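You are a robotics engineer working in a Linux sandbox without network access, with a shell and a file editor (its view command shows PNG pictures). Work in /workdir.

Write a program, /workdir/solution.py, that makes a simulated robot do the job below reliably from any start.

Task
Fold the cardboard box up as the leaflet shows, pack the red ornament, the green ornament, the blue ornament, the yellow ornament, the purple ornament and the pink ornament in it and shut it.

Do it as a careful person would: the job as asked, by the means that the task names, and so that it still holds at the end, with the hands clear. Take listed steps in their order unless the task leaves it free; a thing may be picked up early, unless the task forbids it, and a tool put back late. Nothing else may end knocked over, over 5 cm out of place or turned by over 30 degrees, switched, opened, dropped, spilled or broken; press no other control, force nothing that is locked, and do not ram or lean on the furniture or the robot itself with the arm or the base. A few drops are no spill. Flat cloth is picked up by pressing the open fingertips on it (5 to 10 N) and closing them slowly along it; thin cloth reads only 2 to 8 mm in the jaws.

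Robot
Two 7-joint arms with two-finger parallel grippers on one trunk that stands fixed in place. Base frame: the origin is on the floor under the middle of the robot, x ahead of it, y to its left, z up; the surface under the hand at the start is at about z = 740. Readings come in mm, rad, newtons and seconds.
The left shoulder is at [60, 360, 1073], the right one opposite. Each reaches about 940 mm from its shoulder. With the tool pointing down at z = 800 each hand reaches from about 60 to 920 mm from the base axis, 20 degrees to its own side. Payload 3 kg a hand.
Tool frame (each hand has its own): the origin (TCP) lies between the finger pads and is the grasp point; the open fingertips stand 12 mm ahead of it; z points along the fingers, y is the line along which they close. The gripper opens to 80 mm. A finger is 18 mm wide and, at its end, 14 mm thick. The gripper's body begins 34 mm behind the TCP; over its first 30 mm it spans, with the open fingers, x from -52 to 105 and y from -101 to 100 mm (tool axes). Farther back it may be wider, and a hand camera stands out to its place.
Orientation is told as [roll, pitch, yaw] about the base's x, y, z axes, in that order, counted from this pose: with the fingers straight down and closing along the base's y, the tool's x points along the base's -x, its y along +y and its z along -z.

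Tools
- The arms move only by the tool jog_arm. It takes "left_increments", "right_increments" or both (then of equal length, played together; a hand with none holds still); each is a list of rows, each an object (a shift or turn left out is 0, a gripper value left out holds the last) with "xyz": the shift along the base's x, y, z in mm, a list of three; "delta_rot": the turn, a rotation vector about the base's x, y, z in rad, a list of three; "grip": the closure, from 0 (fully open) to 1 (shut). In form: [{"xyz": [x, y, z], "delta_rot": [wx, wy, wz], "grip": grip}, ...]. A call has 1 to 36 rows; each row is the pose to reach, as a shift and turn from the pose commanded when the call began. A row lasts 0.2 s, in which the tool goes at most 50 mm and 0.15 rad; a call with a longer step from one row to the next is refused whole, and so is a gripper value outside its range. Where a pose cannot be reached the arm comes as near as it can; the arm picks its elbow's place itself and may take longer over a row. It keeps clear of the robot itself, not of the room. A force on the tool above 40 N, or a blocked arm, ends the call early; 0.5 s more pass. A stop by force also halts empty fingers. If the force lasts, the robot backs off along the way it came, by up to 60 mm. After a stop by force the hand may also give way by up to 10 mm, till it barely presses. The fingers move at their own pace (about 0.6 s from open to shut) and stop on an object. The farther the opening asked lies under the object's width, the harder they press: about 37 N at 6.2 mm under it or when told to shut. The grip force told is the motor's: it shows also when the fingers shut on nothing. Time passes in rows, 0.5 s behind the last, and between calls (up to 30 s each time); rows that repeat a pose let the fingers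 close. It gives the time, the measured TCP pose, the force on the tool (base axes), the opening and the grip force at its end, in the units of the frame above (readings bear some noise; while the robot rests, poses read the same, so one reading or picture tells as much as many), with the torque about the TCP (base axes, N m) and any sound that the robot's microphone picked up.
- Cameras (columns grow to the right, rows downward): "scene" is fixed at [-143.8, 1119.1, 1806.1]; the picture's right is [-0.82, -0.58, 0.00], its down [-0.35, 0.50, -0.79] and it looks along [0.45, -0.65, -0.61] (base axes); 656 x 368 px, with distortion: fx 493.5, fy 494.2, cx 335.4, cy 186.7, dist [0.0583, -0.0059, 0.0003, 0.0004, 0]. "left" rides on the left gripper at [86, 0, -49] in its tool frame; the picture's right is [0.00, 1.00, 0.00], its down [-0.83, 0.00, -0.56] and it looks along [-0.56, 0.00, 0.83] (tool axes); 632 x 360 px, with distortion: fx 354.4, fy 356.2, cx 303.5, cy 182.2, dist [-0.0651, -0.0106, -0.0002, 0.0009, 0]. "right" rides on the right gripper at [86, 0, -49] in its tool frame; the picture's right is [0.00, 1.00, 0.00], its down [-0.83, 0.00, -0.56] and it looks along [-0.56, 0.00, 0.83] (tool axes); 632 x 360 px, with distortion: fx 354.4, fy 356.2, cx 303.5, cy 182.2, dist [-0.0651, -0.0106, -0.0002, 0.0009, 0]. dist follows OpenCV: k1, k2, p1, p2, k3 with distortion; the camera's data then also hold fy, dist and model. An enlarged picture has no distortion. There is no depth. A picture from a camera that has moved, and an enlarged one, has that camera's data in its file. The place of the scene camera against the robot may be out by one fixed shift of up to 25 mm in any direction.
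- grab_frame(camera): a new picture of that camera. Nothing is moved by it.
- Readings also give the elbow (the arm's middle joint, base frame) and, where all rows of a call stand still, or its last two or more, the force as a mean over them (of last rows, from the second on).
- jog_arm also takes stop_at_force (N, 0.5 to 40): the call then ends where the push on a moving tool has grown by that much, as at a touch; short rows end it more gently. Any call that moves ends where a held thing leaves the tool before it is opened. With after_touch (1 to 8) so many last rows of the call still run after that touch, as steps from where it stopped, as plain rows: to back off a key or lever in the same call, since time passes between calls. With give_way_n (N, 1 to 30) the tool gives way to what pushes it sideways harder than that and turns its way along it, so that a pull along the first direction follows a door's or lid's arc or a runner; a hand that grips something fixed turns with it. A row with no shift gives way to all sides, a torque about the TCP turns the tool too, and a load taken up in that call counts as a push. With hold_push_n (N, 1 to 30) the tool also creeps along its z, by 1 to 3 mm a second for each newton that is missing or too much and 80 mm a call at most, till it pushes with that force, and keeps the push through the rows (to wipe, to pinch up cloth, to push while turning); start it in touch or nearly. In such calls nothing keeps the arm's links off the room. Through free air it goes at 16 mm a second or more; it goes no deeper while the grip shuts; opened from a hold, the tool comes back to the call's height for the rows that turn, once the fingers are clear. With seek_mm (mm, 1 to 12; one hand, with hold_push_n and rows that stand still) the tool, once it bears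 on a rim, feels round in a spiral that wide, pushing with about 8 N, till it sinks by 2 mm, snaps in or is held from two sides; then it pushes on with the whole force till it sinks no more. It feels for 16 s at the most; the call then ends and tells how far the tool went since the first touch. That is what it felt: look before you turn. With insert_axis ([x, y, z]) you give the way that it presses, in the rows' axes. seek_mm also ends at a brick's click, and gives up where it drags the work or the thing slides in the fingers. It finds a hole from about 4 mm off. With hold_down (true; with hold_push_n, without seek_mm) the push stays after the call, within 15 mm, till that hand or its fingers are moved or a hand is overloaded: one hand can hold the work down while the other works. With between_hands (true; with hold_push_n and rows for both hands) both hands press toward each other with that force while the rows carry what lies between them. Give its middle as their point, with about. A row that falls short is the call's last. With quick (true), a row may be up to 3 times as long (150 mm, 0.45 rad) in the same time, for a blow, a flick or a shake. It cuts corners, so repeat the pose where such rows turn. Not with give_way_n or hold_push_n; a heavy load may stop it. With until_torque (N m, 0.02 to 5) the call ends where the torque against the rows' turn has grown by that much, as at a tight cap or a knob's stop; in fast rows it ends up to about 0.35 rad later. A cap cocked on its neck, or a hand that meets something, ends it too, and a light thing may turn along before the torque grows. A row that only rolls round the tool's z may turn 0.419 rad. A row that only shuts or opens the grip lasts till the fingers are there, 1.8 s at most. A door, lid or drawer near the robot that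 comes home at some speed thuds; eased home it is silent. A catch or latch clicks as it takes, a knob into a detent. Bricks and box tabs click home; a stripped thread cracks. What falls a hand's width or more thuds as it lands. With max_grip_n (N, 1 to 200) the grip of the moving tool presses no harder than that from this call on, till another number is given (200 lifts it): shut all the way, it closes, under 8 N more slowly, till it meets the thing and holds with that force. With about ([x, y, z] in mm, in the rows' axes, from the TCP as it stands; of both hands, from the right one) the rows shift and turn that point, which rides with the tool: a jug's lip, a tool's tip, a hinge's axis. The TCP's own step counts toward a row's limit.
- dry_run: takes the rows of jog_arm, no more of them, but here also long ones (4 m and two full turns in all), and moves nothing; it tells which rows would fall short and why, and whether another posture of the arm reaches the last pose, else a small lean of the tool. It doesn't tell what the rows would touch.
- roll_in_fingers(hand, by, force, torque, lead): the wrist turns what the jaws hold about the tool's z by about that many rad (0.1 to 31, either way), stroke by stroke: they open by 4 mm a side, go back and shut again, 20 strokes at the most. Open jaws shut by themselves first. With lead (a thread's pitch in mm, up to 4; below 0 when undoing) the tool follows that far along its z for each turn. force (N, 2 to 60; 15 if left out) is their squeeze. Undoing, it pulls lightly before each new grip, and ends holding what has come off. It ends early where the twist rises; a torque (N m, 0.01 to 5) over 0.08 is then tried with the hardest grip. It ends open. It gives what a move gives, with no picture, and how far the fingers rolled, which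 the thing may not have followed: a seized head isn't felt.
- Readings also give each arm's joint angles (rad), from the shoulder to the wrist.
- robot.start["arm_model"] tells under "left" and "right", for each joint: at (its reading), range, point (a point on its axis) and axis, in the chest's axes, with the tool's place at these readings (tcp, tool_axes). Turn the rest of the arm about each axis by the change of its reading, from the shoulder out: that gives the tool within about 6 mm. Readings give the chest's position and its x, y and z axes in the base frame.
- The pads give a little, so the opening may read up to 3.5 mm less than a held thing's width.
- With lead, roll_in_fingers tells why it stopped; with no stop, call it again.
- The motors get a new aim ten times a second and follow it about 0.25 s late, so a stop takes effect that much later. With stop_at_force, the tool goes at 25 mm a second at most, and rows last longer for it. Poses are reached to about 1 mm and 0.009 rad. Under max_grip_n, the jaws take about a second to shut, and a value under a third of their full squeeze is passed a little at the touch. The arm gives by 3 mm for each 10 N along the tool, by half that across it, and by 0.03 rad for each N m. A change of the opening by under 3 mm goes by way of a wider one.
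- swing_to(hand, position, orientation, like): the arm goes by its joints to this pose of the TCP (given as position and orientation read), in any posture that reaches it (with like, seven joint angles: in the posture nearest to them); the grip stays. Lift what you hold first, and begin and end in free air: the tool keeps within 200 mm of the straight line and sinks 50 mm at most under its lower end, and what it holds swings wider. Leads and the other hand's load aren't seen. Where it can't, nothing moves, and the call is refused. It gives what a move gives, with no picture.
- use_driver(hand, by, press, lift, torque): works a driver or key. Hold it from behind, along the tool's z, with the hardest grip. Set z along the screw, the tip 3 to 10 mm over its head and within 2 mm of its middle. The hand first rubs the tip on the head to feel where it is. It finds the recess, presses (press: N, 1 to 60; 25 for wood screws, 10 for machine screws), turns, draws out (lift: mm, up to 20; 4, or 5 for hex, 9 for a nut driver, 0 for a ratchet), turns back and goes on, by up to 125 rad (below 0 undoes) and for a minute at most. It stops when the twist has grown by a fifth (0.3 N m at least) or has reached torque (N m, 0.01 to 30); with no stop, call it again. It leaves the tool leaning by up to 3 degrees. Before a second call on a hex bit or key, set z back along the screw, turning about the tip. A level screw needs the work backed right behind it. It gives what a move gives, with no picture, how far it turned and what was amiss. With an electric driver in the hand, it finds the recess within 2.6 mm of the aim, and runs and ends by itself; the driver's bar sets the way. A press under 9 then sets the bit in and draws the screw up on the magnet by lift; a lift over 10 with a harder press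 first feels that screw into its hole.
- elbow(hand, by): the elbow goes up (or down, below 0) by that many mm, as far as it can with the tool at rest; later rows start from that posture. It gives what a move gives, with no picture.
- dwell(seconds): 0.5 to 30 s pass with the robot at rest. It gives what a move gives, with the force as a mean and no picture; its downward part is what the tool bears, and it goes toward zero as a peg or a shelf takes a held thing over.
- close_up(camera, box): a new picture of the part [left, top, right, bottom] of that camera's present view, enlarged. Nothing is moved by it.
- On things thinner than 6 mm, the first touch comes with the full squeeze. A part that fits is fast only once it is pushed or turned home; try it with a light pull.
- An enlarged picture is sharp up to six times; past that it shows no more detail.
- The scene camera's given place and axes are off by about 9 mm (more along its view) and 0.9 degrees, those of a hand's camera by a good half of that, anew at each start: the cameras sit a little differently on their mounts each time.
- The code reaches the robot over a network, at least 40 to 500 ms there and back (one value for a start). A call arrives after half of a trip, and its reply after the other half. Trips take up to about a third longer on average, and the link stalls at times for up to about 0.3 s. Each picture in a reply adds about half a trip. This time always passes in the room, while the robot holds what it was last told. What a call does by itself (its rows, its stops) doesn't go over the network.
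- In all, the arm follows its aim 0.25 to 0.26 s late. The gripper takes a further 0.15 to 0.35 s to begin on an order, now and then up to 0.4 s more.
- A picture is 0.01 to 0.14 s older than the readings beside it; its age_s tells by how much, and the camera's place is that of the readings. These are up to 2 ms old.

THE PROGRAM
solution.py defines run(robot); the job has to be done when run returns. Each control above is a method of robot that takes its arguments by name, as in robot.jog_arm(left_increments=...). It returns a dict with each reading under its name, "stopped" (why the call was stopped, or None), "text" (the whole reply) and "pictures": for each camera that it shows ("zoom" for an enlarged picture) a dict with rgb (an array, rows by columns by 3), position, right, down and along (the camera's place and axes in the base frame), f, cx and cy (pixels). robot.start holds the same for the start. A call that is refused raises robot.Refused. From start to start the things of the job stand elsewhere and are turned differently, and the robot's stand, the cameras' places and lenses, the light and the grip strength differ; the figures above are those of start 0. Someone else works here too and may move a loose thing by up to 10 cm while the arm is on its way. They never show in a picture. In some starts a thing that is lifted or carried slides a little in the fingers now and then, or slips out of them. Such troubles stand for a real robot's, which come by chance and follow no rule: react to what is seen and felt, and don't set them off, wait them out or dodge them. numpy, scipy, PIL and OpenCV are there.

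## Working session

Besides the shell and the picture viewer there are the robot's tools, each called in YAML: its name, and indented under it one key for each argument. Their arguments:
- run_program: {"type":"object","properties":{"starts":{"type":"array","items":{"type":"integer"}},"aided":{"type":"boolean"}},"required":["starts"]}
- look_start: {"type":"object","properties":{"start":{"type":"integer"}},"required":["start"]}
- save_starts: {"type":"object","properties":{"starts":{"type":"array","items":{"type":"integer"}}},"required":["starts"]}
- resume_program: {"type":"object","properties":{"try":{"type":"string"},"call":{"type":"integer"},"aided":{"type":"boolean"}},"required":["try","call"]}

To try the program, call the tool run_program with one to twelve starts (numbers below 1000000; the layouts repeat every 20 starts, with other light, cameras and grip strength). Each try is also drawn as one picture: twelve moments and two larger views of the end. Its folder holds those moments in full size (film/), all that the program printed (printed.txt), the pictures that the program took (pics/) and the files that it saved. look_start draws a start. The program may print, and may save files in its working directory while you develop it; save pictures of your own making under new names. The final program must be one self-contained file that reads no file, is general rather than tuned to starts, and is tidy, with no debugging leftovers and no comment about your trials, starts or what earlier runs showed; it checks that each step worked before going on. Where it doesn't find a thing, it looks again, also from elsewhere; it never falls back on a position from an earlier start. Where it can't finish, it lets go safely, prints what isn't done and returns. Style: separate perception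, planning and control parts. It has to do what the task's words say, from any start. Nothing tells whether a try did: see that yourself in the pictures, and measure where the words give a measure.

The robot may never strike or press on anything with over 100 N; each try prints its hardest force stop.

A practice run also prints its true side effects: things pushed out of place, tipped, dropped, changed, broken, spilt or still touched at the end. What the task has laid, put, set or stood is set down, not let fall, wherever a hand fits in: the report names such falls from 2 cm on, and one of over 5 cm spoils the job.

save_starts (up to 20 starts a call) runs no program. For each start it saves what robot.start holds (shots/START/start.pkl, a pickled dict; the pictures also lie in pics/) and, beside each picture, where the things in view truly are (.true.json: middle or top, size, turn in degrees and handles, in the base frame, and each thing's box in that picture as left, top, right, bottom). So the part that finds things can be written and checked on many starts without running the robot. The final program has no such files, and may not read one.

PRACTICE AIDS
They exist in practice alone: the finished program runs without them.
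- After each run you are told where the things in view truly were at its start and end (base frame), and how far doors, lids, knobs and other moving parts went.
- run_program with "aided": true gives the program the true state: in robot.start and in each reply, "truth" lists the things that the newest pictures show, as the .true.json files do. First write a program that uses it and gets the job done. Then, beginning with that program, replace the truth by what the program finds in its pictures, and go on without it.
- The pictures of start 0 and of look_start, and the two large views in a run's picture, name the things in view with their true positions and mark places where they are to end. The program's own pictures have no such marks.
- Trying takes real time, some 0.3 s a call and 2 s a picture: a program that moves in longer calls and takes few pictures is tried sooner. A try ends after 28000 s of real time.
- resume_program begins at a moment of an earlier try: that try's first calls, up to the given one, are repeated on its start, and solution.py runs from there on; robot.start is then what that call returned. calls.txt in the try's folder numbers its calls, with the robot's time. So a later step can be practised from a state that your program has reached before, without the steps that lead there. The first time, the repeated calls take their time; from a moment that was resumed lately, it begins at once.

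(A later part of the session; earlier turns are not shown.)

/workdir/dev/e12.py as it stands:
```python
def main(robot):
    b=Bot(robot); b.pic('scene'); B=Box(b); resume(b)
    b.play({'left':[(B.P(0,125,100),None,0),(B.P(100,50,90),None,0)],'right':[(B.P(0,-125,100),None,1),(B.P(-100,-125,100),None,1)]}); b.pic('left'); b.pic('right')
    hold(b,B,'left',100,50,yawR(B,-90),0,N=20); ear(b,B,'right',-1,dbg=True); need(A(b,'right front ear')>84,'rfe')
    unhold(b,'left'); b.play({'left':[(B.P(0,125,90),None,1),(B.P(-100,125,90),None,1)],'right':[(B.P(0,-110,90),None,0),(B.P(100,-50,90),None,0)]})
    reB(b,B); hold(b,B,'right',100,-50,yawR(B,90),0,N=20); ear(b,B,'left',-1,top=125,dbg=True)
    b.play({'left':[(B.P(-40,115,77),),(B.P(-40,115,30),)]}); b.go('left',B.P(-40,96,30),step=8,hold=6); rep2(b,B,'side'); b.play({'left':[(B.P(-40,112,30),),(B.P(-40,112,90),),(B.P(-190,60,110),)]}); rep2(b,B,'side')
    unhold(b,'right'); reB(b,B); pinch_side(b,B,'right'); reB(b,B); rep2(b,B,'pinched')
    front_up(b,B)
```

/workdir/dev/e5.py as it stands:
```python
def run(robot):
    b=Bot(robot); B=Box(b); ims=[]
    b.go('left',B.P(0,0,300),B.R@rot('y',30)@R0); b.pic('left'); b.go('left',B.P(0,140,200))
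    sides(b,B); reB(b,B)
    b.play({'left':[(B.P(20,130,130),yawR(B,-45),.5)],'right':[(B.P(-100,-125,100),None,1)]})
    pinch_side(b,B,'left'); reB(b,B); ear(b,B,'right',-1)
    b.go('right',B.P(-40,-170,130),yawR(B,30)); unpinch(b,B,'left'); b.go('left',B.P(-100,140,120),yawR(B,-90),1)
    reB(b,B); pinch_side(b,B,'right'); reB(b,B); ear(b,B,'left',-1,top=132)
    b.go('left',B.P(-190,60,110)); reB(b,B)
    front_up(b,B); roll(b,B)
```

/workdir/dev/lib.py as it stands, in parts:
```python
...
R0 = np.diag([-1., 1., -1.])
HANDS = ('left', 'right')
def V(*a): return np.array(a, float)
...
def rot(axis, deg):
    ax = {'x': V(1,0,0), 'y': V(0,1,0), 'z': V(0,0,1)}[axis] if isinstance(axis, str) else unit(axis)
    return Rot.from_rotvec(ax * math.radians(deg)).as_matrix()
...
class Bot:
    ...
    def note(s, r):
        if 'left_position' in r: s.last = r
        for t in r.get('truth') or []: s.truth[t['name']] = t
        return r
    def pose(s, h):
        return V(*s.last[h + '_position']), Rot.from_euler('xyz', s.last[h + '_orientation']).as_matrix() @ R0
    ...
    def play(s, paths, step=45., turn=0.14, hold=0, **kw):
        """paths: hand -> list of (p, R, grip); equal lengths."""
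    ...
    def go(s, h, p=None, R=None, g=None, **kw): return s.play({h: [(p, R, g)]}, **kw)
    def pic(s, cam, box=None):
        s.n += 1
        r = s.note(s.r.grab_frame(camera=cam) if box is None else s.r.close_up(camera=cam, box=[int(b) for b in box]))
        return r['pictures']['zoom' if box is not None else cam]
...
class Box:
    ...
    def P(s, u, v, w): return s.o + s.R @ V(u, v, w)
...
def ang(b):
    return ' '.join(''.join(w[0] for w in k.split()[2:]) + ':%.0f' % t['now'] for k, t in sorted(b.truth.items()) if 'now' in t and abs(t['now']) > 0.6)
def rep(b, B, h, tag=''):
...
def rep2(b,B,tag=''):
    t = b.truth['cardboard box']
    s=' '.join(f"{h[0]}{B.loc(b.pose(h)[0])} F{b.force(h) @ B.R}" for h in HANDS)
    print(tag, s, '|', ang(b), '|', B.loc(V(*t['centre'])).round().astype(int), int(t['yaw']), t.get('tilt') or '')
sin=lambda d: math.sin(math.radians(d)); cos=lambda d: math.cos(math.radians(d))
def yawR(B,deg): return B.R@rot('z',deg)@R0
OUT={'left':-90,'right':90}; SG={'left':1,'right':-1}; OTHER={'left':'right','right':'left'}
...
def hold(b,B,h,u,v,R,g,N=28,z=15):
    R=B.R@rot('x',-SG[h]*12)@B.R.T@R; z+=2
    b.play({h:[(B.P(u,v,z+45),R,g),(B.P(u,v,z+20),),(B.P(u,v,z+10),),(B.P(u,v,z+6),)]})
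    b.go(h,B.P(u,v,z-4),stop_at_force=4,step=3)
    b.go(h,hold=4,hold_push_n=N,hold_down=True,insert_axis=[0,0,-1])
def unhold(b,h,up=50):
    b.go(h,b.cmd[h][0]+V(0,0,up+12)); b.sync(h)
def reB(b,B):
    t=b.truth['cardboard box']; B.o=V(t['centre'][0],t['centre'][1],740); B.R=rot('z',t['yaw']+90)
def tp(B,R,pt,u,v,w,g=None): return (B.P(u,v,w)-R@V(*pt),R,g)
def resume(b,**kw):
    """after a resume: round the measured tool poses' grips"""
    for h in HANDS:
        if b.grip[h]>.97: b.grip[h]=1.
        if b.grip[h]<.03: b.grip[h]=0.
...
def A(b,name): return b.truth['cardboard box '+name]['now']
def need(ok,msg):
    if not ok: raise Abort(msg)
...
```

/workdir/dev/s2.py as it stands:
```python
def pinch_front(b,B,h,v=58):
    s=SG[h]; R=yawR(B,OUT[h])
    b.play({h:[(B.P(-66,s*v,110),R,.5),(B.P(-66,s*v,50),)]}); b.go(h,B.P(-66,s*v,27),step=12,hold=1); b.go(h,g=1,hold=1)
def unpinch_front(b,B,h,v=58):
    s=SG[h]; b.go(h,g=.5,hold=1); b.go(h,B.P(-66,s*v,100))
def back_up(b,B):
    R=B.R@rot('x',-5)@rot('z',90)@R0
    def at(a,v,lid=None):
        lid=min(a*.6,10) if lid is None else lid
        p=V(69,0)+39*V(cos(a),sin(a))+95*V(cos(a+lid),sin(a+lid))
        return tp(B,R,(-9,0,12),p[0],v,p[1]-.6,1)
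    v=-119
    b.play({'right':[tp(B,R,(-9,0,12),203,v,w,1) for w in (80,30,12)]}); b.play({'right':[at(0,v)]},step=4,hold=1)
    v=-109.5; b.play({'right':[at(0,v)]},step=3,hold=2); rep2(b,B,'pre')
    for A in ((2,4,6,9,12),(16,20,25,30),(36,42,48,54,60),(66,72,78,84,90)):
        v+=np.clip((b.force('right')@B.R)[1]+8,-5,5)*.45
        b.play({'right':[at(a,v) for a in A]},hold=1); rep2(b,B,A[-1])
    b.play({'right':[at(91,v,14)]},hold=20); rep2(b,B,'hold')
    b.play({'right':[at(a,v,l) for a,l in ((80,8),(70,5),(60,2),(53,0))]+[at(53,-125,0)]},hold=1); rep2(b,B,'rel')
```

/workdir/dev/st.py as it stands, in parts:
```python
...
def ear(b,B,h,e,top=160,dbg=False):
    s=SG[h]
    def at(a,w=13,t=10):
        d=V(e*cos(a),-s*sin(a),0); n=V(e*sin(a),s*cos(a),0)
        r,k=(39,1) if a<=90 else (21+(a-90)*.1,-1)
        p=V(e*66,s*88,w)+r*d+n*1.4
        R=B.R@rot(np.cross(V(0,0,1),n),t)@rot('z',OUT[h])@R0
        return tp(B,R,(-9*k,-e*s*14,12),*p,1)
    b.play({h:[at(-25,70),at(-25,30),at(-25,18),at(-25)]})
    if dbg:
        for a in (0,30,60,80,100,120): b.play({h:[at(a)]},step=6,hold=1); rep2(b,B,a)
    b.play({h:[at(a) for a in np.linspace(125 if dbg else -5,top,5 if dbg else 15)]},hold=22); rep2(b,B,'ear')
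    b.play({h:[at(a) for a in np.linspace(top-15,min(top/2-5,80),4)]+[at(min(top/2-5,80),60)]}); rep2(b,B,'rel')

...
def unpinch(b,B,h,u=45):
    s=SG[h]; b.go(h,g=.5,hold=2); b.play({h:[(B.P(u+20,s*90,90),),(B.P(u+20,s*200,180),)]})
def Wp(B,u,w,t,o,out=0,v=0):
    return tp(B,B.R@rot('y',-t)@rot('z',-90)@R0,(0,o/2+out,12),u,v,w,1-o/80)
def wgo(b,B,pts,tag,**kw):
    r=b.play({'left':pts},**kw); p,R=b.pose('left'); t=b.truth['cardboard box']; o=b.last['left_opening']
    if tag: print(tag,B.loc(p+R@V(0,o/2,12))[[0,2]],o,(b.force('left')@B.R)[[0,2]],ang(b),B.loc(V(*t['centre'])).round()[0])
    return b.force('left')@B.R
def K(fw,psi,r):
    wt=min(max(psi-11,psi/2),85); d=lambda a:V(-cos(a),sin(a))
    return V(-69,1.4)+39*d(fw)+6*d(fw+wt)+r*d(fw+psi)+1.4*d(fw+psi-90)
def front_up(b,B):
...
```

resume_program:
  try: "030_start0"
  call: 12
  aided: true

```text
start 0: the program ran to its end; ended at 48 s after 16 calls; force stops 0; side effects: ornament box is still touched; ornament box lid is still touched; picture: runs/033_start0/film.png
truly, at the start (base frame, mm): cardboard box middle [513.0, 139.0, 741.0], turned -89.0 degrees; red ornament middle [434.0, -52.0, 754.0], turned -90.0 degrees; cardboard box inside top [515.0, 139.0, 743.0], turned -89.0 degrees; green ornament middle [434.0, -128.0, 754.0], turned -73.0 degrees; blue ornament middle [510.0, -52.0, 754.0], turned -56.0 degrees; yellow ornament middle [510.0, -128.0, 754.0], turned -39.0 degrees; purple ornament middle [586.0, -52.0, 754.0], turned -22.0 degrees; pink ornament middle [586.0, -128.0, 754.0], turned -5.0 degrees; cardboard box left side middle [512.0, 245.0, 741.0], turned to 0.0 degrees (shut 90.0, open 0.0); cardboard box left front ear middle [422.0, 244.0,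 741.0], turned to 0.0 degrees (shut 90.0, open 0.0); cardboard box left back ear middle [600.0, 246.0, 741.0], turned to 0.0 degrees (shut 90.0, open 0.0); blue t-shirt middle [477.0, -310.0, 766.0]; cardboard box front wall middle [424.0, 138.0, 741.0], turned to -0.0 degrees (shut 90.0, open 0.0); cardboard box back wall middle [602.0, 140.0, 741.0], turned to -0.0 degrees (shut 90.0, open 0.0); cardboard box wall top middle [402.0, 138.0, 741.0], turned to -0.0 degrees (shut 90.0, open 0.0); folded red t-shirt middle [713.0, -272.0, 770.0], turned -89.0 degrees
truly, at the end (base frame, mm): cardboard box middle [514.0, 139.0, 741.0], turned -89.0 degrees; cardboard box inside top [516.0, 139.0, 743.0], turned -89.0 degrees; cardboard box left back ear middle [601.0, 230.0, 760.0], turned to -0.0 degrees (shut 90.0, open 0.0); cardboard box right front ear middle [443.0, 71.0, 765.0], turned to 74.3 degrees (shut 90.0, open 0.0); cardboard box back wall middle [603.0, 141.0, 741.0], turned to 0.1 degrees (shut 90.0, open 0.0); cardboard box front wall middle [425.0, 138.0, 742.0], turned to -0.0 degrees (shut 90.0, open 0.0); cardboard box wall top middle [403.0, 137.0, 742.0], turned to -0.0 degrees (shut 90.0, open 0.0); cardboard box lid middle [686.0, 142.0, 741.0], turned to -0.1 degrees (shut 90.0, open 0.0); cardboard box left lid wing middle [687.0, 239.0, 741.0], turned to 0.1 degrees (shut 90.0, open 0.0); cardboard box inner wall middle [380.0, 137.0, 742.0], turned to -0.0 degrees (shut 90.0, open 0.0); cardboard box left side middle [513.0, 229.0, 761.0], turned to 80.6 degrees (shut 90.0, open 0.0); cardboard box right side middle [516.0, 49.0, 761.0], turned to 79.8 degrees (shut 90.0, open 0.0); cardboard box right back ear middle [604.0, 50.0, 760.0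], turned to -2.7 degrees (shut 90.0, open 0.0); cardboard box left front ear middle [423.0, 228.0, 761.0], turned to -0.1 degrees (shut 90.0, open 0.0); cardboard box lid flap middle [766.0, 143.0, 742.0], turned to 0.0 degrees (shut 90.0, open 0.0); cardboard box right lid wing middle [691.0, 46.0, 742.0], turned to 0.4 degrees (shut 90.0, open 0.0)
truly, parts that move: cardboard box left side turns from 90 (shut) to 0 (open) degrees: 0 at the start, 0 to 80.6 on the way, 80.6 at the end; cardboard box left front ear turns from 90 (shut) to 0 (open) degrees: 0 at the start, -0.1 to 0 on the way, -0.1 at the end; cardboard box left back ear turns from 90 (shut) to 0 (open) degrees: 0 at the start, 0 to 0 on the way, -0 at the end; cardboard box front wall turns from 90 (shut) to 0 (open) degrees: -0 at the start, -0 to -0 on the way, -0 at the end; cardboard box back wall turns from 90 (shut) to 0 (open) degrees: -0 at the start, -0 to 0.1 on the way, 0.1 at the end; cardboard box wall top turns from 90 (shut) to 0 (open) degrees: -0 at the start, -0 to -0 on the way, -0 at the end; cardboard box right side turns from 90 (shut) to 0 (open) degrees: 81.6 at the start, 79.8 to 88.2 on the way, 79.8 at the end; cardboard box right front ear turns from 90 (shut) to 0 (open) degrees: -2.4 at the start, -2.4 to 145.1 on the way, 74.3 at the end
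  # 6 stopped in row 4 (left hand): touch
0 l[99.3 49.  16.5] F[-6.7  0.7 20.7] r[-120.1  -99.5   24. ] F[ 0.8  0.1 -0.1] | ls:81 rbe:-3 rfe:1 rs:82 | [0 0 1] -89 
30 l[99.3 49.  16.5] F[-5.3 -0.8 21. ] r[-116.9  -78.8   23. ] F[-0.2 -0.2  0.1] | ls:81 rbe:-3 rfe:29 rs:86 | [0 0 1] -89 
60 l[99.4 49.  16.5] F[-4.2 -0.4 19.8] r[-104.6  -63.4   22.2] F[-1.3  0.3  0.4] | ls:81 rbe:-3 rfe:56 rs:87 | [0 0 1] -89 
80 l[99.4 49.  16.5] F[-5.1 -1.2 20.4] r[-91.4 -58.4  21.6] F[-0.5  1.6  0.7] | ls:81 rbe:-3 rfe:77 rs:87 | [0 0 1] -89 
100 l[99.5 49.  16.6] F[-3.8 -1.  20.2] r[-80.7 -55.7  21.6] F[-1.5  0.3  1.5] | ls:81 rbe:-3 rfe:98 rs:88 | [0 0 1] -89 
120 l[99.5 49.  16.5] F[-4.8 -0.9 20.4] r[-72.2 -55.9  21.9] F[-0.6 -0.1  0. ] | ls:81 rbe:-3 rfe:116 rs:86 | [0 0 1] -89 
  # 15 right hand out of reach, approached as far as the arm can: row 5 (row 5: the arm would meet the other arm; short by 6.0 mm and 0.035 rad)
ear l[99.5 49.  16.6] F[-4.8  0.4 20.4] r[-59.5 -61.4  21.6] F[-0.1  0.7  0.9] | ls:81 rbe:-3 rfe:145 rs:82 | [0 0 1] -89 
rel l[99.6 49.  16.6] F[-5.4 -0.4 20.1] r[-99.8 -54.9  66.8] F[ 0.3  0.8 -0.6] | ls:81 rbe:-3 rfe:74 rs:80 | [0 0 1] -89 
ABORT rfe
```

```bash
cd /workdir; head -c 1500 $(ls -d runs/* | tail -1)/printed.txt
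```

```text
  # 6 stopped in row 4 (left hand): touch
0 l[99.3 49.  16.5] F[-6.7  0.7 20.7] r[-120.1  -99.5   24. ] F[ 0.8  0.1 -0.1] | ls:81 rbe:-3 rfe:1 rs:82 | [0 0 1] -89 
30 l[99.3 49.  16.5] F[-5.3 -0.8 21. ] r[-116.9  -78.8   23. ] F[-0.2 -0.2  0.1] | ls:81 rbe:-3 rfe:29 rs:86 | [0 0 1] -89 
60 l[99.4 49.  16.5] F[-4.2 -0.4 19.8] r[-104.6  -63.4   22.2] F[-1.3  0.3  0.4] | ls:81 rbe:-3 rfe:56 rs:87 | [0 0 1] -89 
80 l[99.4 49.  16.5] F[-5.1 -1.2 20.4] r[-91.4 -58.4  21.6] F[-0.5  1.6  0.7] | ls:81 rbe:-3 rfe:77 rs:87 | [0 0 1] -89 
100 l[99.5 49.  16.6] F[-3.8 -1.  20.2] r[-80.7 -55.7  21.6] F[-1.5  0.3  1.5] | ls:81 rbe:-3 rfe:98 rs:88 | [0 0 1] -89 
120 l[99.5 49.  16.5] F[-4.8 -0.9 20.4] r[-72.2 -55.9  21.9] F[-0.6 -0.1  0. ] | ls:81 rbe:-3 rfe:116 rs:86 | [0 0 1] -89 
  # 15 right hand out of reach, approached as far as the arm can: row 5 (row 5: the arm would meet the other arm; short by 6.0 mm and 0.035 rad)
ear l[99.5 49.  16.6] F[-4.8  0.4 20.4] r[-59.5 -61.4  21.6] F[-0.1  0.7  0.9] | ls:81 rbe:-3 rfe:145 rs:82 | [0 0 1] -89 
rel l[99.6 49.  16.6] F[-5.4 -0.4 20.1] r[-99.8 -54.9  66.8] F[ 0.3  0.8 -0.6] | ls:81 rbe:-3 rfe:74 rs:80 | [0 0 1] -89 
ABORT rfe
```

```bash
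cd /workdir; python3 - <<'E'
s=open('dev/st.py').read()
s=s.replace("r,k=(39,1) if a<=90 else (21+(a-90)*.1,-1)","r,k=(44-max(a,0)*.08,1) if a<=90 else (19+abs(a-110)*.14-2.8,-1)")
s=s.replace("R=B.R@rot(np.cross(V(0,0,1),n),t)@rot('z',OUT[h])@R0","m=V(e*max(sin(a),0),s*max(cos(a),0),0); R=B.R@Rot.from_rotvec(np.cross(V(0,0,1),m)*math.radians(t)).as_matrix()@rot('z',OUT[h])@R0")
s=s.replace("r,k=(44-max(a,0)*.08,1) if a<=90 else (19+abs(a-110)*.14-2.8,-1)","r,k=(44-max(a,0)*.06,1) if a<=90 else (np.interp(a,[90,110,160],[20.6,19.5,28]),-1)")
open('dev/st.py','w').write(s)
s=open('dev/e12.py').read()
s=s.replace("100,50","105,58").replace("100,-50","105,-58").replace("ear(b,B,'right',-1,dbg=True)","ear(b,B,'right',-1)")
open('dev/e12.py','w').write(s)
E
./mk dev/st.py dev/s2.py dev/e12.py
```

```text
(no output)
```

resume_program:
  try: "030_start0"
  call: 12
  aided: true

```text
start 0: the program ran to its end; ended at 109 s after 43 calls; force stops 0; side effects: ornament box inner is still touched; ornament box right side is still touched; picture: runs/034_start0/film.png
truly, at the start (base frame, mm): cardboard box middle [513.0, 139.0, 741.0], turned -89.0 degrees; red ornament middle [434.0, -52.0, 754.0], turned -90.0 degrees; cardboard box inside top [515.0, 139.0, 743.0], turned -89.0 degrees; green ornament middle [434.0, -128.0, 754.0], turned -73.0 degrees; blue ornament middle [510.0, -52.0, 754.0], turned -56.0 degrees; yellow ornament middle [510.0, -128.0, 754.0], turned -39.0 degrees; purple ornament middle [586.0, -52.0, 754.0], turned -22.0 degrees; pink ornament middle [586.0, -128.0, 754.0], turned -5.0 degrees; cardboard box left side middle [512.0, 245.0, 741.0], turned to 0.0 degrees (shut 90.0, open 0.0); cardboard box left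 front ear middle [422.0, 244.0, 741.0], turned to 0.0 degrees (shut 90.0, open 0.0); cardboard box left back ear middle [600.0, 246.0, 741.0], turned to 0.0 degrees (shut 90.0, open 0.0); blue t-shirt middle [477.0, -310.0, 766.0]; cardboard box front wall middle [424.0, 138.0, 741.0], turned to -0.0 degrees (shut 90.0, open 0.0); cardboard box back wall middle [602.0, 140.0, 741.0], turned to -0.0 degrees (shut 90.0, open 0.0); cardboard box wall top middle [402.0, 138.0, 741.0], turned to -0.0 degrees (shut 90.0, open 0.0); folded red t-shirt middle [713.0, -272.0, 770.0], turned -89.0 degrees
truly, at the end (base frame, mm): cardboard box middle [517.0, 140.0, 744.0], turned -90.0 degrees; cardboard box inside top [518.0, 140.0, 746.0], turned -90.0 degrees; blue ornament middle [510.0, -52.0, 754.0], turned -56.0 degrees; purple ornament middle [586.0, -52.0, 754.0], turned -22.0 degrees; cardboard box inner wall middle [446.0, 138.0, 809.0], turned to 5.3 degrees (shut 90.0, open 0.0); cardboard box right back ear middle [605.0, 53.0, 761.0], turned to -2.7 degrees (shut 90.0, open 0.0); cardboard box wall top middle [444.0, 139.0, 787.0], turned to 6.5 degrees (shut 90.0, open 0.0); cardboard box right side middle [517.0, 53.0, 762.0], turned to 90.7 degrees (shut 90.0, open 0.0); cardboard box front wall middle [446.0, 139.0, 764.0], turned to 84.3 degrees (shut 90.0, open 0.0); cardboard box right front ear middle [451.0, 77.0, 763.0], turned to 89.2 degrees (shut 90.0, open 0.0); cardboard box left front ear middle [450.0, 209.0, 772.0], turned to 87.3 degrees (shut 90.0, open 0.0); cardboard box back wall middle [605.0, 140.0, 743.0], turned to 0.5 degrees (shut 90.0, open 0.0); cardboard box right lid wing middle [692.0, 44.0, 742.0], turned to 0.4 degrees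 (shut 90.0, open 0.0); cardboard box left side middle [516.0, 232.0, 764.0], turned to 71.4 degrees (shut 90.0, open 0.0); cardboard box lid middle [689.0, 141.0, 743.0], turned to 0.2 degrees (shut 90.0, open 0.0); drying board middle [510.0, -90.0, 743.0], turned -90.0 degrees
truly, parts that move: cardboard box left side turns from 90 (shut) to 0 (open) degrees: 0 at the start, 0 to 92.5 on the way, 71.4 at the end; cardboard box left front ear turns from 90 (shut) to 0 (open) degrees: 0 at the start, -0.1 to 119.3 on the way, 87.3 at the end; cardboard box left back ear turns from 90 (shut) to 0 (open) degrees: 0 at the start, 0 to 0 on the way, -0 at the end; cardboard box front wall turns from 90 (shut) to 0 (open) degrees: -0 at the start, -0 to 84.3 on the way, 84.3 at the end; cardboard box back wall turns from 90 (shut) to 0 (open) degrees: -0 at the start, -0.2 to 0.5 on the way, 0.5 at the end; cardboard box wall top turns from 90 (shut) to 0 (open) degrees: -0 at the start, -0 to 10.9 on the way, 6.5 at the end; cardboard box right side turns from 90 (shut) to 0 (open) degrees: 81.6 at the start, 77.2 to 90.7 on the way, 90.7 at the end; cardboard box right front ear turns from 90 (shut) to 0 (open) degrees: -2.4 at the start, -2.4 to 150.8 on the way, 89.2 at the end
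  # 6 stopped in row 4 (left hand): touch
ear l[104.9  57.3  16.4] F[-4.5  1.2 20.1] r[-56.7 -67.   26.1] F[ 0.1  0.3 -0.3] | ls:81 rbe:-3 rfe:151 rs:77 | [1 0 1] -89 
rel l[105.   57.3  16.4] F[-5.5  0.1 19.6] r[-96.3 -58.3  69.7] F[ 0.1  0.3 -0.6] | ls:81 rbe:-3 rfe:87 rs:77 | [1 0 1] -89 
  # 15 stopped in row 4 (right hand): touch
0 l[-122.8  100.9   25.4] F[-0.6 -0.1  0.9] r[105.8 -56.6  16.5] F[-4.9 -3.4 17.8] | lfe:1 ls:80 rbe:-3 rfe:87 rs:77 | [1 1 1] -89 
30 l[-116.9   79.    23.5] F[ 0.5  0.6 -0.1] r[105.9 -56.5  16.5] F[-4.6 -3.2 20.5] | lfe:29 ls:84 rbe:-3 rfe:87 rs:77 | [1 1 1] -89 
60 l[-101.4   63.6   24.1] F[-0.8  0.8 -0.1] r[105.9 -56.5  16.5] F[-3.8 -1.  19.2] | lfe:59 ls:85 rbe:-3 rfe:87 rs:77 | [1 1 1] -89 
80 l[-89.2  58.7  24.2] F[-0.2 -0.3  0.2] r[105.9 -56.5  16.5] F[-4.9 -1.5 20.2] | lfe:78 ls:85 rbe:-3 rfe:87 rs:77 | [1 1 1] -89 
100 l[-78.6  57.8  24.7] F[-0.9 -0.2 -0.1] r[106.  -56.5  16.5] F[-4.2 -1.5 19.9] | lfe:98 ls:84 rbe:-3 rfe:87 rs:77 | [2 1 1] -89 
120 l[-71.2  59.4  24.8] F[-1.6  0.2  0.7] r[106.  -56.5  16.5] F[-4.6 -2.  18.8] | lfe:116 ls:82 rbe:-3 rfe:87 rs:77 | [2 1 1] -89 
ear l[-69.2  59.3  25. ] F[-1.2 -0.1 -0.1] r[106.1 -56.4  16.5] F[-4.7 -2.1 20.3] | lfe:119 ls:81 rbe:-3 rfe:87 rs:77 | [2 1 1] -89 
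rel l[-103.5   64.4   69.4] F[-1.   0.  -0.4] r[106.1 -56.4  16.5] F[-4.4 -3.2 20.4] | lfe:69 ls:79 rbe:-3 rfe:87 rs:77 | [2 1 1] -89 
side l[-38.1  97.2  31. ] F[-1.   4.5  0.6] r[106.3 -56.4  16.5] F[-3.5 -1.2 20.4] | lfe:69 ls:92 rbe:-3 rfe:87 rs:77 | [2 0 1] -89 
side l[-187.9   60.2  111.8] F[ 0.4 -0.1  0.1] r[106.6 -56.5  16.4] F[-5.1 -2.7 17.9] | lfe:69 ls:92 rbe:-3 rfe:87 rs:77 | [2 0 1] -89 
pinched l[-188.4   60.2  111.7] F[ 0.3 -0.  -0.2] r[ 46.  -86.4  27.1] F[-0.  -0.2  0.9] | lfe:69 ls:92 rbe:-3 rfe:87 rs:90 | [0 0 2] -89 
58 [-124.9   69.8] 43.7 [-4.8  2.2] fw:48 iw:9 lfe:74 ls:92 rbe:-3 rfe:87 rs:90 wt:11 3.0
up [-82.7  72.2] 44.2 [-1.4 -1.2] fw:84 iw:5 lfe:87 ls:71 rbe:-3 rfe:89 rs:91 wt:6 1.0
```

```bash
cd /workdir; head -c 700 $(ls -d runs/* | tail -1)/printed.txt; tail -3 $(ls -d runs/* | tail -1)/calls.txt
```

```text
  # 6 stopped in row 4 (left hand): touch
ear l[104.9  57.3  16.4] F[-4.5  1.2 20.1] r[-56.7 -67.   26.1] F[ 0.1  0.3 -0.3] | ls:81 rbe:-3 rfe:151 rs:77 | [1 0 1] -89 
rel l[105.   57.3  16.4] F[-5.5  0.1 19.6] r[-96.3 -58.3  69.7] F[ 0.1  0.3 -0.6] | ls:81 rbe:-3 rfe:87 rs:77 | [1 0 1] -89 
  # 15 stopped in row 4 (right hand): touch
0 l[-122.8  100.9   25.4] F[-0.6 -0.1  0.9] r[105.8 -56.6  16.5] F[-4.9 -3.4 17.8] | lfe:1 ls:80 rbe:-3 rfe:87 rs:77 | [1 1 1] -89 
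30 l[-116.9   79.    23.5] F[ 0.5  0.6 -0.1] r[105.9 -56.5  16.5] F[-4.6 -3.2 20.5] | lfe:29 ls:84 rbe:-3 rfe:87 rs:77 | [1 1 1] -89 
60 l[-101.4   63.6   24.1] F[-0.8  0.8 -0.1] r[105.9 -56.5  16.5] F[-3.8 -1.  19.2] | lfe:59 ls:853 102.8 s jog_arm
54 105.8 s jog_arm
55 109.0 s jog_arm
```

```bash
cd /workdir; python3 - <<'E'
s=open('dev/lib.py').read()
s=s.replace("        for t in r.get('truth') or []: s.truth[t['name']] = t\n","        for t in r.get('truth') or []: s.truth[t['name']] = t\n        if r.get('truth'): s.fresh={t['name'] for t in r['truth']}\n")
s=s.replace("+ ':%.0f' % t['now']","+ (':' if k in b.fresh else '?') + '%.0f' % t['now']")
open('dev/lib.py','w').write(s)
E
cat > dev/e13.py <<'E'
def main(robot):
    b=Bot(robot); b.pic('scene'); b.pic('left'); b.pic('right'); B=Box(b); resume(b); B.o=V(514,139,740); B.R=rot('z',0.5)
    W=lambda *a: Wp(B,*a); go=lambda *a,**k: wgo(b,B,*a,**k)
    print(ang(b), b.pose('right')[0])
    go([W(*K(*k),30,44,14) for k in ((90,15,32),(91,30,32))],'30',hold=1)
    go([W(*K(*k),30,44,14) for k in ((91,45,34),(91,58,38))],'58',hold=1)
    go([W(*K(91,64,30),30,44),W(*K(91,68,33),30,44)],'68',hold=1)
    go([W(*K(86,76,32),30,44)],'76',hold=1)
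    go([W(*K(84,a,32),30,44) for a in (84,92)],'92',hold=1)
    go([W(*K(84,a,32),30,44) for a in (98,104)],'104',hold=1)
    go([W(*K(84,a,32),t,44) for a,t in ((113,27),(122,23))],'122',hold=1,stop_at_force=12)
    need(A(b,'left front ear')<112,'lfe')
    unpinch(b,B,'right')
    go([W(*K(85,130,31),12,42),W(*K(87,138,31),3,34)],'138',hold=1,stop_at_force=15)
    go([W(*K(88,148,32),0,27)],'148',hold=2,stop_at_force=15)
    go([W(-66,13,0,0)],'shut',hold=3)
    go([W(-66,12,-14,0)],'shear',hold=3)
    go([W(-46,11,0,40)],'open',hold=3)
E
./mk dev/st.py dev/s2.py dev/e13.py
```

```text
(no output)
```

resume_program:
  try: "034_start0"
  call: 55
  aided: true

```text
start 0: the program ran to its end; ended at 126 s after 17 calls; force stops 2, the hardest at 43 N; side effects: ornament box front is still touched; ornament box inner is still touched; picture: runs/035_start0/film.png
truly, at the start (base frame, mm): cardboard box middle [513.0, 139.0, 741.0], turned -89.0 degrees; red ornament middle [434.0, -52.0, 754.0], turned -90.0 degrees; cardboard box inside top [515.0, 139.0, 743.0], turned -89.0 degrees; green ornament middle [434.0, -128.0, 754.0], turned -73.0 degrees; blue ornament middle [510.0, -52.0, 754.0], turned -56.0 degrees; yellow ornament middle [510.0, -128.0, 754.0], turned -39.0 degrees; purple ornament middle [586.0, -52.0, 754.0], turned -22.0 degrees; pink ornament middle [586.0, -128.0, 754.0], turned -5.0 degrees; cardboard box left side middle [512.0, 245.0, 741.0], turned to 0.0 degrees (shut 90.0, open 0.0); cardboard box left front ear middle [422.0, 244.0, 741.0], turned to 0.0 degrees (shut 90.0, open 0.0); cardboard box left back ear middle [600.0, 246.0, 741.0], turned to 0.0 degrees (shut 90.0, open 0.0); blue t-shirt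 middle [477.0, -310.0, 766.0]; cardboard box front wall middle [424.0, 138.0, 741.0], turned to -0.0 degrees (shut 90.0, open 0.0); cardboard box back wall middle [602.0, 140.0, 741.0], turned to -0.0 degrees (shut 90.0, open 0.0); cardboard box wall top middle [402.0, 138.0, 741.0], turned to -0.0 degrees (shut 90.0, open 0.0); folded red t-shirt middle [713.0, -272.0, 770.0], turned -89.0 degrees
truly, at the end (base frame, mm): cardboard box middle [510.0, 141.0, 741.0], turned -89.0 degrees; red ornament middle [434.0, -52.0, 754.0], turned -90.0 degrees; cardboard box inside top [512.0, 141.0, 743.0], turned -89.0 degrees; green ornament middle [434.0, -128.0, 754.0], turned -73.0 degrees; blue ornament middle [510.0, -52.0, 754.0], turned -56.0 degrees; yellow ornament middle [510.0, -128.0, 754.0], turned -39.0 degrees; purple ornament middle [586.0, -52.0, 754.0], turned -22.0 degrees; pink ornament middle [586.0, -128.0, 754.0], turned -5.0 degrees; cardboard box front wall middle [433.0, 140.0, 759.0], turned to 64.4 degrees (shut 90.0, open 0.0); cardboard box inner wall middle [443.0, 140.0, 789.0], turned to 75.7 degrees (shut 90.0, open 0.0); cardboard box wall top middle [424.0, 140.0, 780.0], turned to 23.6 degrees (shut 90.0, open 0.0); cardboard box right front ear middle [444.0, 75.0, 764.0], turned to 87.0 degrees (shut 90.0, open 0.0); cardboard box left front ear middle [441.0, 206.0, 764.0], turned to 83.5 degrees (shut 90.0, open 0.0); cardboard box right side middle [511.0, 51.0, 761.0], turned to 81.7 degrees (shut 90.0, open 0.0); cardboard box left side middle [510.0, 230.0, 761.0], turned to 80.9 degrees (shut 90.0, open 0.0); cardboard box back wall middle [599.0, 141.0, 741.0], turned to -0.0 degrees (shut 90.0, open 0.0)
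truly, parts that move: cardboard box left side turns from 90 (shut) to 0 (open) degrees: 0 at the start, 0 to 92.5 on the way, 80.9 at the end; cardboard box left front ear turns from 90 (shut) to 0 (open) degrees: 0 at the start, -0.1 to 120.4 on the way, 83.5 at the end; cardboard box left back ear turns from 90 (shut) to 0 (open) degrees: 0 at the start, 0 to 0 on the way, -0 at the end; cardboard box front wall turns from 90 (shut) to 0 (open) degrees: -0 at the start, -0.1 to 92.2 on the way, 64.4 at the end; cardboard box back wall turns from 90 (shut) to 0 (open) degrees: -0 at the start, -0.3 to 0.5 on the way, -0 at the end; cardboard box wall top turns from 90 (shut) to 0 (open) degrees: -0 at the start, -0.7 to 44.5 on the way, 23.6 at the end; cardboard box right side turns from 90 (shut) to 0 (open) degrees: 81.6 at the start, 77.3 to 90.7 on the way, 81.7 at the end; cardboard box right front ear turns from 90 (shut) to 0 (open) degrees: -2.4 at the start, -2.4 to 150.4 on the way, 87 at the end
fw:84 iw:5 lfe:87 ls:72 rbe:-3 rfe?89 rs:91 wt:6 [563.8  53.8 767.6]
30 [-65.   66.9] 43.9 [-3.2  1.3] fw:91 iw:10 lfe:93 ls:72 rbe:-3 rfe?89 rs:90 wt:12 5.0
58 [-47.   58.7] 43.9 [-7.4  2.2] fw:92 iw:17 lfe:99 ls:72 rbe:-3 rfe?89 rs:90 wt:32 8.0
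68 [-36.8  58.4] 43.9 [-8.1  4. ] fw:92 iw:27 lfe:100 ls:73 rbe:-3 rfe?89 rs:90 wt:32 9.0
76 [-37.9  57.2] 44.3 [-1.8  4.4] fw:92 iw:25 lfe:101 ls:74 rbe:-3 rfe?89 rs:90 wt:38 6.0
92 [-35.   49.6] 45.0 [-0.1  8.7] fw:92 iw:36 lfe:104 ls:77 rbe:-3 rfe?89 rs:90 wt:44 5.0
104 [-35.   44.7] 45.0 [-2.6 15.2] fw:92 iw:56 lfe:103 ls:78 rbe:-3 rfe?89 rs:90 wt:37 5.0
  # 10 stopped in row 3 (left hand): touch
122 [-35.8  43.8] 44.6 [-1.9  4.4] fw:91 iw:59 lfe:96 ls:79 rbe:-3 rfe?89 rs:90 wt:38 5.0
  # 13 stopped in row 3 (left hand): touch
138 [-39.2  38.6] 34.1 [0.9 4.3] fw:87 iw:79 lfe:89 ls:79 rbe:-3 rfe?89 rs:82 wt:36 5.0
  # 14 stopped in row 3 (left hand): touch
148 [-41.2  35.5] 27.8 [-1.1  6.1] fw:87 iw:87 lfe:89 ls:80 rbe:-3 rfe?89 rs:82 wt:35 4.0
  # 15 stopped in row 4 (left hand): the force on the tool passed its limit at 43 N (the readings are from after the stop); the commanded pose is now the measured one
shut [-45.6  30.3] 21.1 [-0.5  2.3] fw:89 iw:107 lfe:89 ls:82 rbe:-3 rfe?89 rs:82 wt:32 4.0
  # 16 stopped in row 4 (left hand): the force on the tool passed its limit at 40 N (the readings are from after the stop); the commanded pose is now the measured one
shear [-46.8  28.4] 18.5 [1.1 2.4] fw:91 iw:112 lfe:92 ls:84 rbe:-3 rfe?89 rs:84 wt:36 5.0
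open [-46.9   9. ] 40.1 [-0.3  0.3] fw:64 iw:76 lfe:84 ls:81 rbe:-3 rfe?89 rs:82 wt:24 -4.0
```

```bash
cd /workdir
cat > dev/e14.py <<'E'
def main(robot):
    b=Bot(robot); b.pic('scene'); B=Box(b); resume(b); B.o=V(513,139,740); B.R=rot('z',0.7)
    def both(pts,**kw):
        return b.play({h:[tp(B,B.R@rot('x',SG[h]*t)@rot('z',OUT[h])@R0,(-9,0,12),0,SG[h]*v,w,.4) for v,w,t in pts] for h in HANDS},**kw)
    def at(a):
        if a<90: return (86.5+38.5*cos(a)+1.4*sin(a),max(1,1.4+38.5*sin(a)-11),0)
        return (86.5+28*cos(a)+1.4*sin(a),1.4+28*sin(a)-1.4*cos(a),0)
    both([at(a) for a in np.linspace(30,150,16)],hold=1); rep2(b,B,150)
    for a in (157,164,170): both([at(a)],hold=1); rep2(b,B,a)
    both([at(170)],hold=16); rep2(b,B,'held')
    both([at(a) for a in np.linspace(150,65,7)]+[(106,70,0)]); rep2(b,B,'back')
E
./mk dev/st.py dev/s2.py dev/e14.py
```

```text
(no output)
```

resume_program:
  try: "030_start0"
  call: 10
  aided: true

```text
start 0: the program ran to its end; ended at 31 s after 7 calls; force stops 0; side effects: none; picture: runs/036_start0/film.png
truly, at the start (base frame, mm): cardboard box middle [513.0, 139.0, 741.0], turned -89.0 degrees; red ornament middle [434.0, -52.0, 754.0], turned -90.0 degrees; cardboard box inside top [515.0, 139.0, 743.0], turned -89.0 degrees; green ornament middle [434.0, -128.0, 754.0], turned -73.0 degrees; blue ornament middle [510.0, -52.0, 754.0], turned -56.0 degrees; yellow ornament middle [510.0, -128.0, 754.0], turned -39.0 degrees; purple ornament middle [586.0, -52.0, 754.0], turned -22.0 degrees; pink ornament middle [586.0, -128.0, 754.0], turned -5.0 degrees; cardboard box left side middle [512.0, 245.0, 741.0], turned to 0.0 degrees (shut 90.0, open 0.0); cardboard box left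 front ear middle [422.0, 244.0, 741.0], turned to 0.0 degrees (shut 90.0, open 0.0); cardboard box left back ear middle [600.0, 246.0, 741.0], turned to 0.0 degrees (shut 90.0, open 0.0); blue t-shirt middle [477.0, -310.0, 766.0]; cardboard box front wall middle [424.0, 138.0, 741.0], turned to -0.0 degrees (shut 90.0, open 0.0); cardboard box back wall middle [602.0, 140.0, 741.0], turned to -0.0 degrees (shut 90.0, open 0.0); cardboard box wall top middle [402.0, 138.0, 741.0], turned to -0.0 degrees (shut 90.0, open 0.0); folded red t-shirt middle [713.0, -272.0, 770.0], turned -89.0 degrees
truly, at the end (base frame, mm): cardboard box middle [515.0, 136.0, 741.0], turned -89.0 degrees; red ornament middle [434.0, -52.0, 754.0], turned -90.0 degrees; cardboard box inside top [516.0, 136.0, 743.0], turned -89.0 degrees; green ornament middle [434.0, -128.0, 754.0], turned -73.0 degrees; blue ornament middle [510.0, -52.0, 754.0], turned -56.0 degrees; purple ornament middle [586.0, -52.0, 754.0], turned -22.0 degrees; pink ornament middle [586.0, -128.0, 754.0], turned -5.0 degrees; cardboard box right side middle [516.0, 50.0, 761.0], turned to 91.1 degrees (shut 90.0, open 0.0); cardboard box left side middle [514.0, 224.0, 761.0], turned to 87.8 degrees (shut 90.0, open 0.0); cardboard box right back ear middle [601.0, 40.0, 761.0], turned to -31.7 degrees (shut 90.0, open 0.0); cardboard box right front ear middle [430.0, 37.0, 761.0], turned to -31.5 degrees (shut 90.0, open 0.0); cardboard box left front ear middle [425.0, 230.0, 761.0], turned to -16.7 degrees (shut 90.0, open 0.0); cardboard box left back ear middle [601.0, 231.0, 761.0], turned to -17.0 degrees (shut 90.0, open 0.0); drying board middle [510.0, -90.0, 743.0], turned -90.0 degrees; cardboard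 box front wall middle [426.0, 135.0, 742.0], turned to 0.0 degrees (shut 90.0, open 0.0); cardboard box back wall middle [604.0, 138.0, 741.0], turned to 0.0 degrees (shut 90.0, open 0.0)
truly, parts that move: cardboard box left side turns from 90 (shut) to 0 (open) degrees: 0 at the start, 0 to 151.9 on the way, 87.8 at the end; cardboard box left front ear turns from 90 (shut) to 0 (open) degrees: 0 at the start, -40.2 to 0.1 on the way, -16.7 at the end; cardboard box left back ear turns from 90 (shut) to 0 (open) degrees: 0 at the start, -40.7 to 0 on the way, -17 at the end; cardboard box front wall turns from 90 (shut) to 0 (open) degrees: -0 at the start, -0 to -0 on the way, 0 at the end; cardboard box back wall turns from 90 (shut) to 0 (open) degrees: -0 at the start, -0.3 to 0.2 on the way, 0 at the end; cardboard box wall top turns from 90 (shut) to 0 (open) degrees: -0 at the start, -0 to -0 on the way, -0 at the end; cardboard box right side turns from 90 (shut) to 0 (open) degrees: 0 at the start, -0.1 to 160 on the way, 91.1 at the end; cardboard box right back ear turns from 90 (shut) to 0 (open) degrees: 0 at the start, -68.6 to 0.1 on the way, -31.7 at the end
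150 l[ 1.6 74.1 31.6] F[-2.5  7.3  9.7] r[  1.3 -75.8  33.6] F[ -4.  -12.8  11.4] | lbe:-4 lfe:-3 ls:138 rbe:-6 rfe:-6 rs:141 | [ 2 -3  1] -89 
157 l[ 1.5 73.4 30.7] F[-1.6  9.  13.2] r[  1.7 -74.2  32.2] F[ -5.5 -14.8  15. ] | lbe:-9 lfe:-8 ls:141 rbe:-14 rfe:-14 rs:144 | [ 2 -3  1] -89 
164 l[ 1.9 72.2 29.5] F[-4.9 12.  18.1] r[  1.7 -73.3  30.6] F[ -7.5 -18.3  19.4] | lbe:-16 lfe:-16 ls:145 rbe:-22 rfe:-22 rs:147 | [ 2 -3  1] -89 
170 l[ 2.1 71.9 28.6] F[-3.6 11.3 22.1] r[  1.8 -72.7  29.7] F[ -6.6 -17.7  22.1] | lbe:-22 lfe:-22 ls:147 rbe:-30 rfe:-30 rs:150 | [ 2 -3  1] -89 
held l[ 2.  70.8 26.9] F[-2.8  9.7 17.4] r[  2.1 -70.1  25.3] F[-0.6 -7.7 11.6] | lbe:-40 lfe:-40 ls:152 rbe:-68 rfe:-68 rs:160 | [ 2 -3  1] -89 
back l[ -0.2 114.   80.7] F[-0.4 -0.2  0.6] r[   1.4 -115.2   82.1] F[ 0.2  0.1 -0.6] | lbe:-17 lfe:-17 ls:88 rbe:-32 rfe:-32 rs:91 | [ 2 -3  1] -89
```

```bash
cd /workdir
sed -i 's/b.play({h:\[at(-25,70),at(-25,30),at(-25,18),at(-25)\]})/a0=-45 if e<0 else -45; b.play({h:[at(a0,70),at(a0,30),at(a0,18),at(a0)]})/; s/np.linspace(125 if dbg else -5,top,5 if dbg else 15)/np.linspace(125 if dbg else -32,top,5 if dbg else 17)/; s/def Wp(B,u,w,t,o,out=0,v=0)/def Wp(B,u,w,t,o,out=0,v=20)/' dev/st.py
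cat > dev/e15.py <<'E'
def main(robot):
    b=Bot(robot); b.pic('scene'); B=Box(b); resume(b)
    b.play({'left':[(B.P(0,115,100),None,0),(B.P(50,58,90),None,0)],'right':[(B.P(0,-125,100),None,1),(B.P(-90,-135,100),None,1)]}); b.pic('left'); b.pic('right')
    hold(b,B,'left',50,58,yawR(B,-90),0,N=22); ear(b,B,'right',-1,top=165); need(A(b,'right front ear')>82,'rfe')
    unhold(b,'left'); b.play({'left':[(B.P(0,125,90),None,1),(B.P(-90,135,90),None,1)],'right':[(B.P(0,-110,90),None,0),(B.P(50,-58,90),None,0)]})
    reB(b,B); hold(b,B,'right',50,-58,yawR(B,90),0,N=25); ear(b,B,'left',-1,top=165); need(A(b,'left front ear')>82,'lfe')
    b.go('left',B.P(-190,40,110)); reB(b,B); b.pic('scene'); b.pic('left'); rep2(b,B)
    front_up(b,B)
E
./mk dev/st.py dev/s2.py dev/e15.py; tail -2 runs/036_start0/calls.txt
```

```text
16 28.6 s jog_arm
17 31.0 s jog_arm
```

resume_program:
  try: "036_start0"
  call: 17
  aided: true

```text
start 0: the program ran to its end; ended at 93 s after 34 calls; force stops 0; side effects: ornament box is still touched; ornament box inner is still touched; ornament box back is still touched; picture: runs/037_start0/film.png
truly, at the start (base frame, mm): cardboard box middle [513.0, 139.0, 741.0], turned -89.0 degrees; red ornament middle [434.0, -52.0, 754.0], turned -90.0 degrees; cardboard box inside top [515.0, 139.0, 743.0], turned -89.0 degrees; green ornament middle [434.0, -128.0, 754.0], turned -73.0 degrees; blue ornament middle [510.0, -52.0, 754.0], turned -56.0 degrees; yellow ornament middle [510.0, -128.0, 754.0], turned -39.0 degrees; purple ornament middle [586.0, -52.0, 754.0], turned -22.0 degrees; pink ornament middle [586.0, -128.0, 754.0], turned -5.0 degrees; cardboard box left side middle [512.0, 245.0, 741.0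], turned to 0.0 degrees (shut 90.0, open 0.0); cardboard box left front ear middle [422.0, 244.0, 741.0], turned to 0.0 degrees (shut 90.0, open 0.0); cardboard box left back ear middle [600.0, 246.0, 741.0], turned to 0.0 degrees (shut 90.0, open 0.0); blue t-shirt middle [477.0, -310.0, 766.0]; cardboard box front wall middle [424.0, 138.0, 741.0], turned to -0.0 degrees (shut 90.0, open 0.0); cardboard box back wall middle [602.0, 140.0, 741.0], turned to -0.0 degrees (shut 90.0, open 0.0); cardboard box wall top middle [402.0, 138.0, 741.0], turned to -0.0 degrees (shut 90.0, open 0.0); folded red t-shirt middle [713.0, -272.0, 770.0], turned -89.0 degrees
truly, at the end (base frame, mm): cardboard box middle [520.0, 138.0, 741.0], turned -90.0 degrees; red ornament middle [434.0, -52.0, 754.0], turned -90.0 degrees; cardboard box inside top [521.0, 138.0, 743.0], turned -90.0 degrees; green ornament middle [434.0, -128.0, 754.0], turned -73.0 degrees; blue ornament middle [510.0, -52.0, 754.0], turned -56.0 degrees; yellow ornament middle [510.0, -128.0, 754.0], turned -39.0 degrees; pink ornament middle [586.0, -128.0, 754.0], turned -5.0 degrees; cardboard box inner wall middle [446.0, 138.0, 806.0], turned to 6.5 degrees (shut 90.0, open 0.0); cardboard box wall top middle [444.0, 138.0, 784.0], turned to 7.5 degrees (shut 90.0, open 0.0); cardboard box right back ear middle [605.0, 38.0, 759.0], turned to -31.3 degrees (shut 90.0, open 0.0); cardboard box right side middle [520.0, 49.0, 761.0], turned to 82.6 degrees (shut 90.0, open 0.0); cardboard box front wall middle [447.0, 138.0, 761.0], turned to 80.9 degrees (shut 90.0, open 0.0); cardboard box back wall middle [608.0, 139.0, 741.0], turned to 0.1 degrees (shut 90.0, open 0.0); cardboard box left front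 ear middle [455.0, 204.0, 765.0], turned to 94.3 degrees (shut 90.0, open 0.0); cardboard box right front ear middle [456.0, 73.0, 764.0], turned to 94.2 degrees (shut 90.0, open 0.0); cardboard box right lid wing middle [695.0, 43.0, 742.0], turned to 0.4 degrees (shut 90.0, open 0.0)
truly, parts that move: cardboard box left side turns from 90 (shut) to 0 (open) degrees: 0 at the start, 0 to 151.8 on the way, 80.4 at the end; cardboard box left front ear turns from 90 (shut) to 0 (open) degrees: 0 at the start, -39.8 to 162.9 on the way, 94.3 at the end; cardboard box left back ear turns from 90 (shut) to 0 (open) degrees: 0 at the start, -40.4 to 0 on the way, -16 at the end; cardboard box front wall turns from 90 (shut) to 0 (open) degrees: -0 at the start, -0 to 80.9 on the way, 80.9 at the end; cardboard box back wall turns from 90 (shut) to 0 (open) degrees: -0 at the start, -0 to 0.2 on the way, 0.1 at the end; cardboard box wall top turns from 90 (shut) to 0 (open) degrees: -0 at the start, -1.1 to 13.4 on the way, 7.5 at the end; cardboard box right side turns from 90 (shut) to 0 (open) degrees: 34.5 at the start, 34.5 to 159.8 on the way, 82.6 at the end; cardboard box right back ear turns from 90 (shut) to 0 (open) degrees: 0.1 at the start, -67.6 to 0.1 on the way, -31.3 at the end
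  # 6 stopped in row 4 (left hand): touch
ear l[52.2 58.6 16.5] F[-6.4  0.  22. ] r[-54.8 -69.5  24. ] F[-0.1  1.2  0.4] | lbe:-16 lfe?-16 ls:88 rbe?-31 rfe:162 rs:83 | [1 0 1] -89 
rel l[52.3 58.6 16.5] F[-5.2  1.1 19.2] r[-93.3 -58.7  67.5] F[0.  0.2 0.2] | lbe:-16 lfe?-16 ls:88 rbe?-31 rfe:94 rs:83 | [1 0 1] -89 
  # 15 stopped in row 4 (right hand): touch
ear l[-52.8  71.9  26.8] F[ 0.4 -0.5 -0.4] r[ 50.6 -55.5  16.5] F[-6.3 -3.1 25.2] | lbe?-16 lfe:163 ls:80 rbe:-31 rfe:94 rs:83 | [1 1 1] -89 
rel l[-90.9  60.5  72. ] F[-0.5  0.8  0.5] r[ 50.7 -55.5  16.5] F[-5.5 -4.1 26.1] | lbe?-16 lfe:94 ls:80 rbe:-31 rfe:94 rs:83 | [1 1 1] -89 
 l[-190.6   40.5  111.9] F[-0.6  0.5  0.1] r[ 49.7 -56.4  16.5] F[-4.7 -5.8 24.2] | lbe?-16 lfe?94 ls?80 rbe:-31 rfe:94 rs:83 | [0 0 1] -89 
58 [-124.4   71. ] 44.2 [0.1 0.8] fw:10 iw:-1 lbe?-16 lfe:94 ls?80 rbe:-31 rfe:94 rs:83 wt:-1 3.0
up [-83.7  73.1] 43.9 [-1.4 -0.3] fw:81 iw:6 lbe?-16 lfe:94 ls?80 rbe:-31 rfe:94 rs:83 wt:8 3.0
```

```bash
cd /workdir; sed -i 's/def Wp(B,u,w,t,o,out=0,v=20)/def Wp(B,u,w,t,o,out=0,v=12)/; s/'"'58'\*(a1==58)"'/a1/' dev/st.py
cat >> dev/st.py <<'E'
def erect(b,B,h,u=-45):
    s=SG[h]; R=yawR(B,OUT[h]); at=lambda v,w: tp(B,R,(-9,0,12),u,s*v,w,1)
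    b.play({h:[at(104,60),at(104,22),at(96,22),at(90,22),at(86.5,22)]},hold=6); rep2(b,B,'erect')
    b.play({h:[at(100,22),at(100,70)]}); rep2(b,B,'free')
E
cat > dev/e15.py <<'E'
def main(robot):
    b=Bot(robot); b.pic('scene'); B=Box(b); resume(b)
    b.play({'left':[(B.P(0,115,100),None,0),(B.P(50,58,90),None,0)],'right':[(B.P(0,-125,100),None,1),(B.P(-90,-135,100),None,1)]}); b.pic('left'); b.pic('right')
    hold(b,B,'left',50,58,yawR(B,-90),0,N=22); ear(b,B,'right',-1,top=160); need(A(b,'right front ear')>82,'rfe'); erect(b,B,'right')
    unhold(b,'left'); b.play({'left':[(B.P(0,125,90),None,1),(B.P(-90,135,90),None,1)],'right':[(B.P(0,-110,90),None,0),(B.P(50,-58,90),None,0)]})
    reB(b,B); hold(b,B,'right',50,-58,yawR(B,90),0,N=25); ear(b,B,'left',-1,top=160); need(A(b,'left front ear')>82,'lfe'); erect(b,B,'left')
    b.go('left',B.P(-190,40,110)); reB(b,B); b.pic('scene'); b.pic('left'); rep2(b,B)
    front_up(b,B)
E
./mk dev/st.py dev/s2.py dev/e15.py
```

```text
(no output)
```

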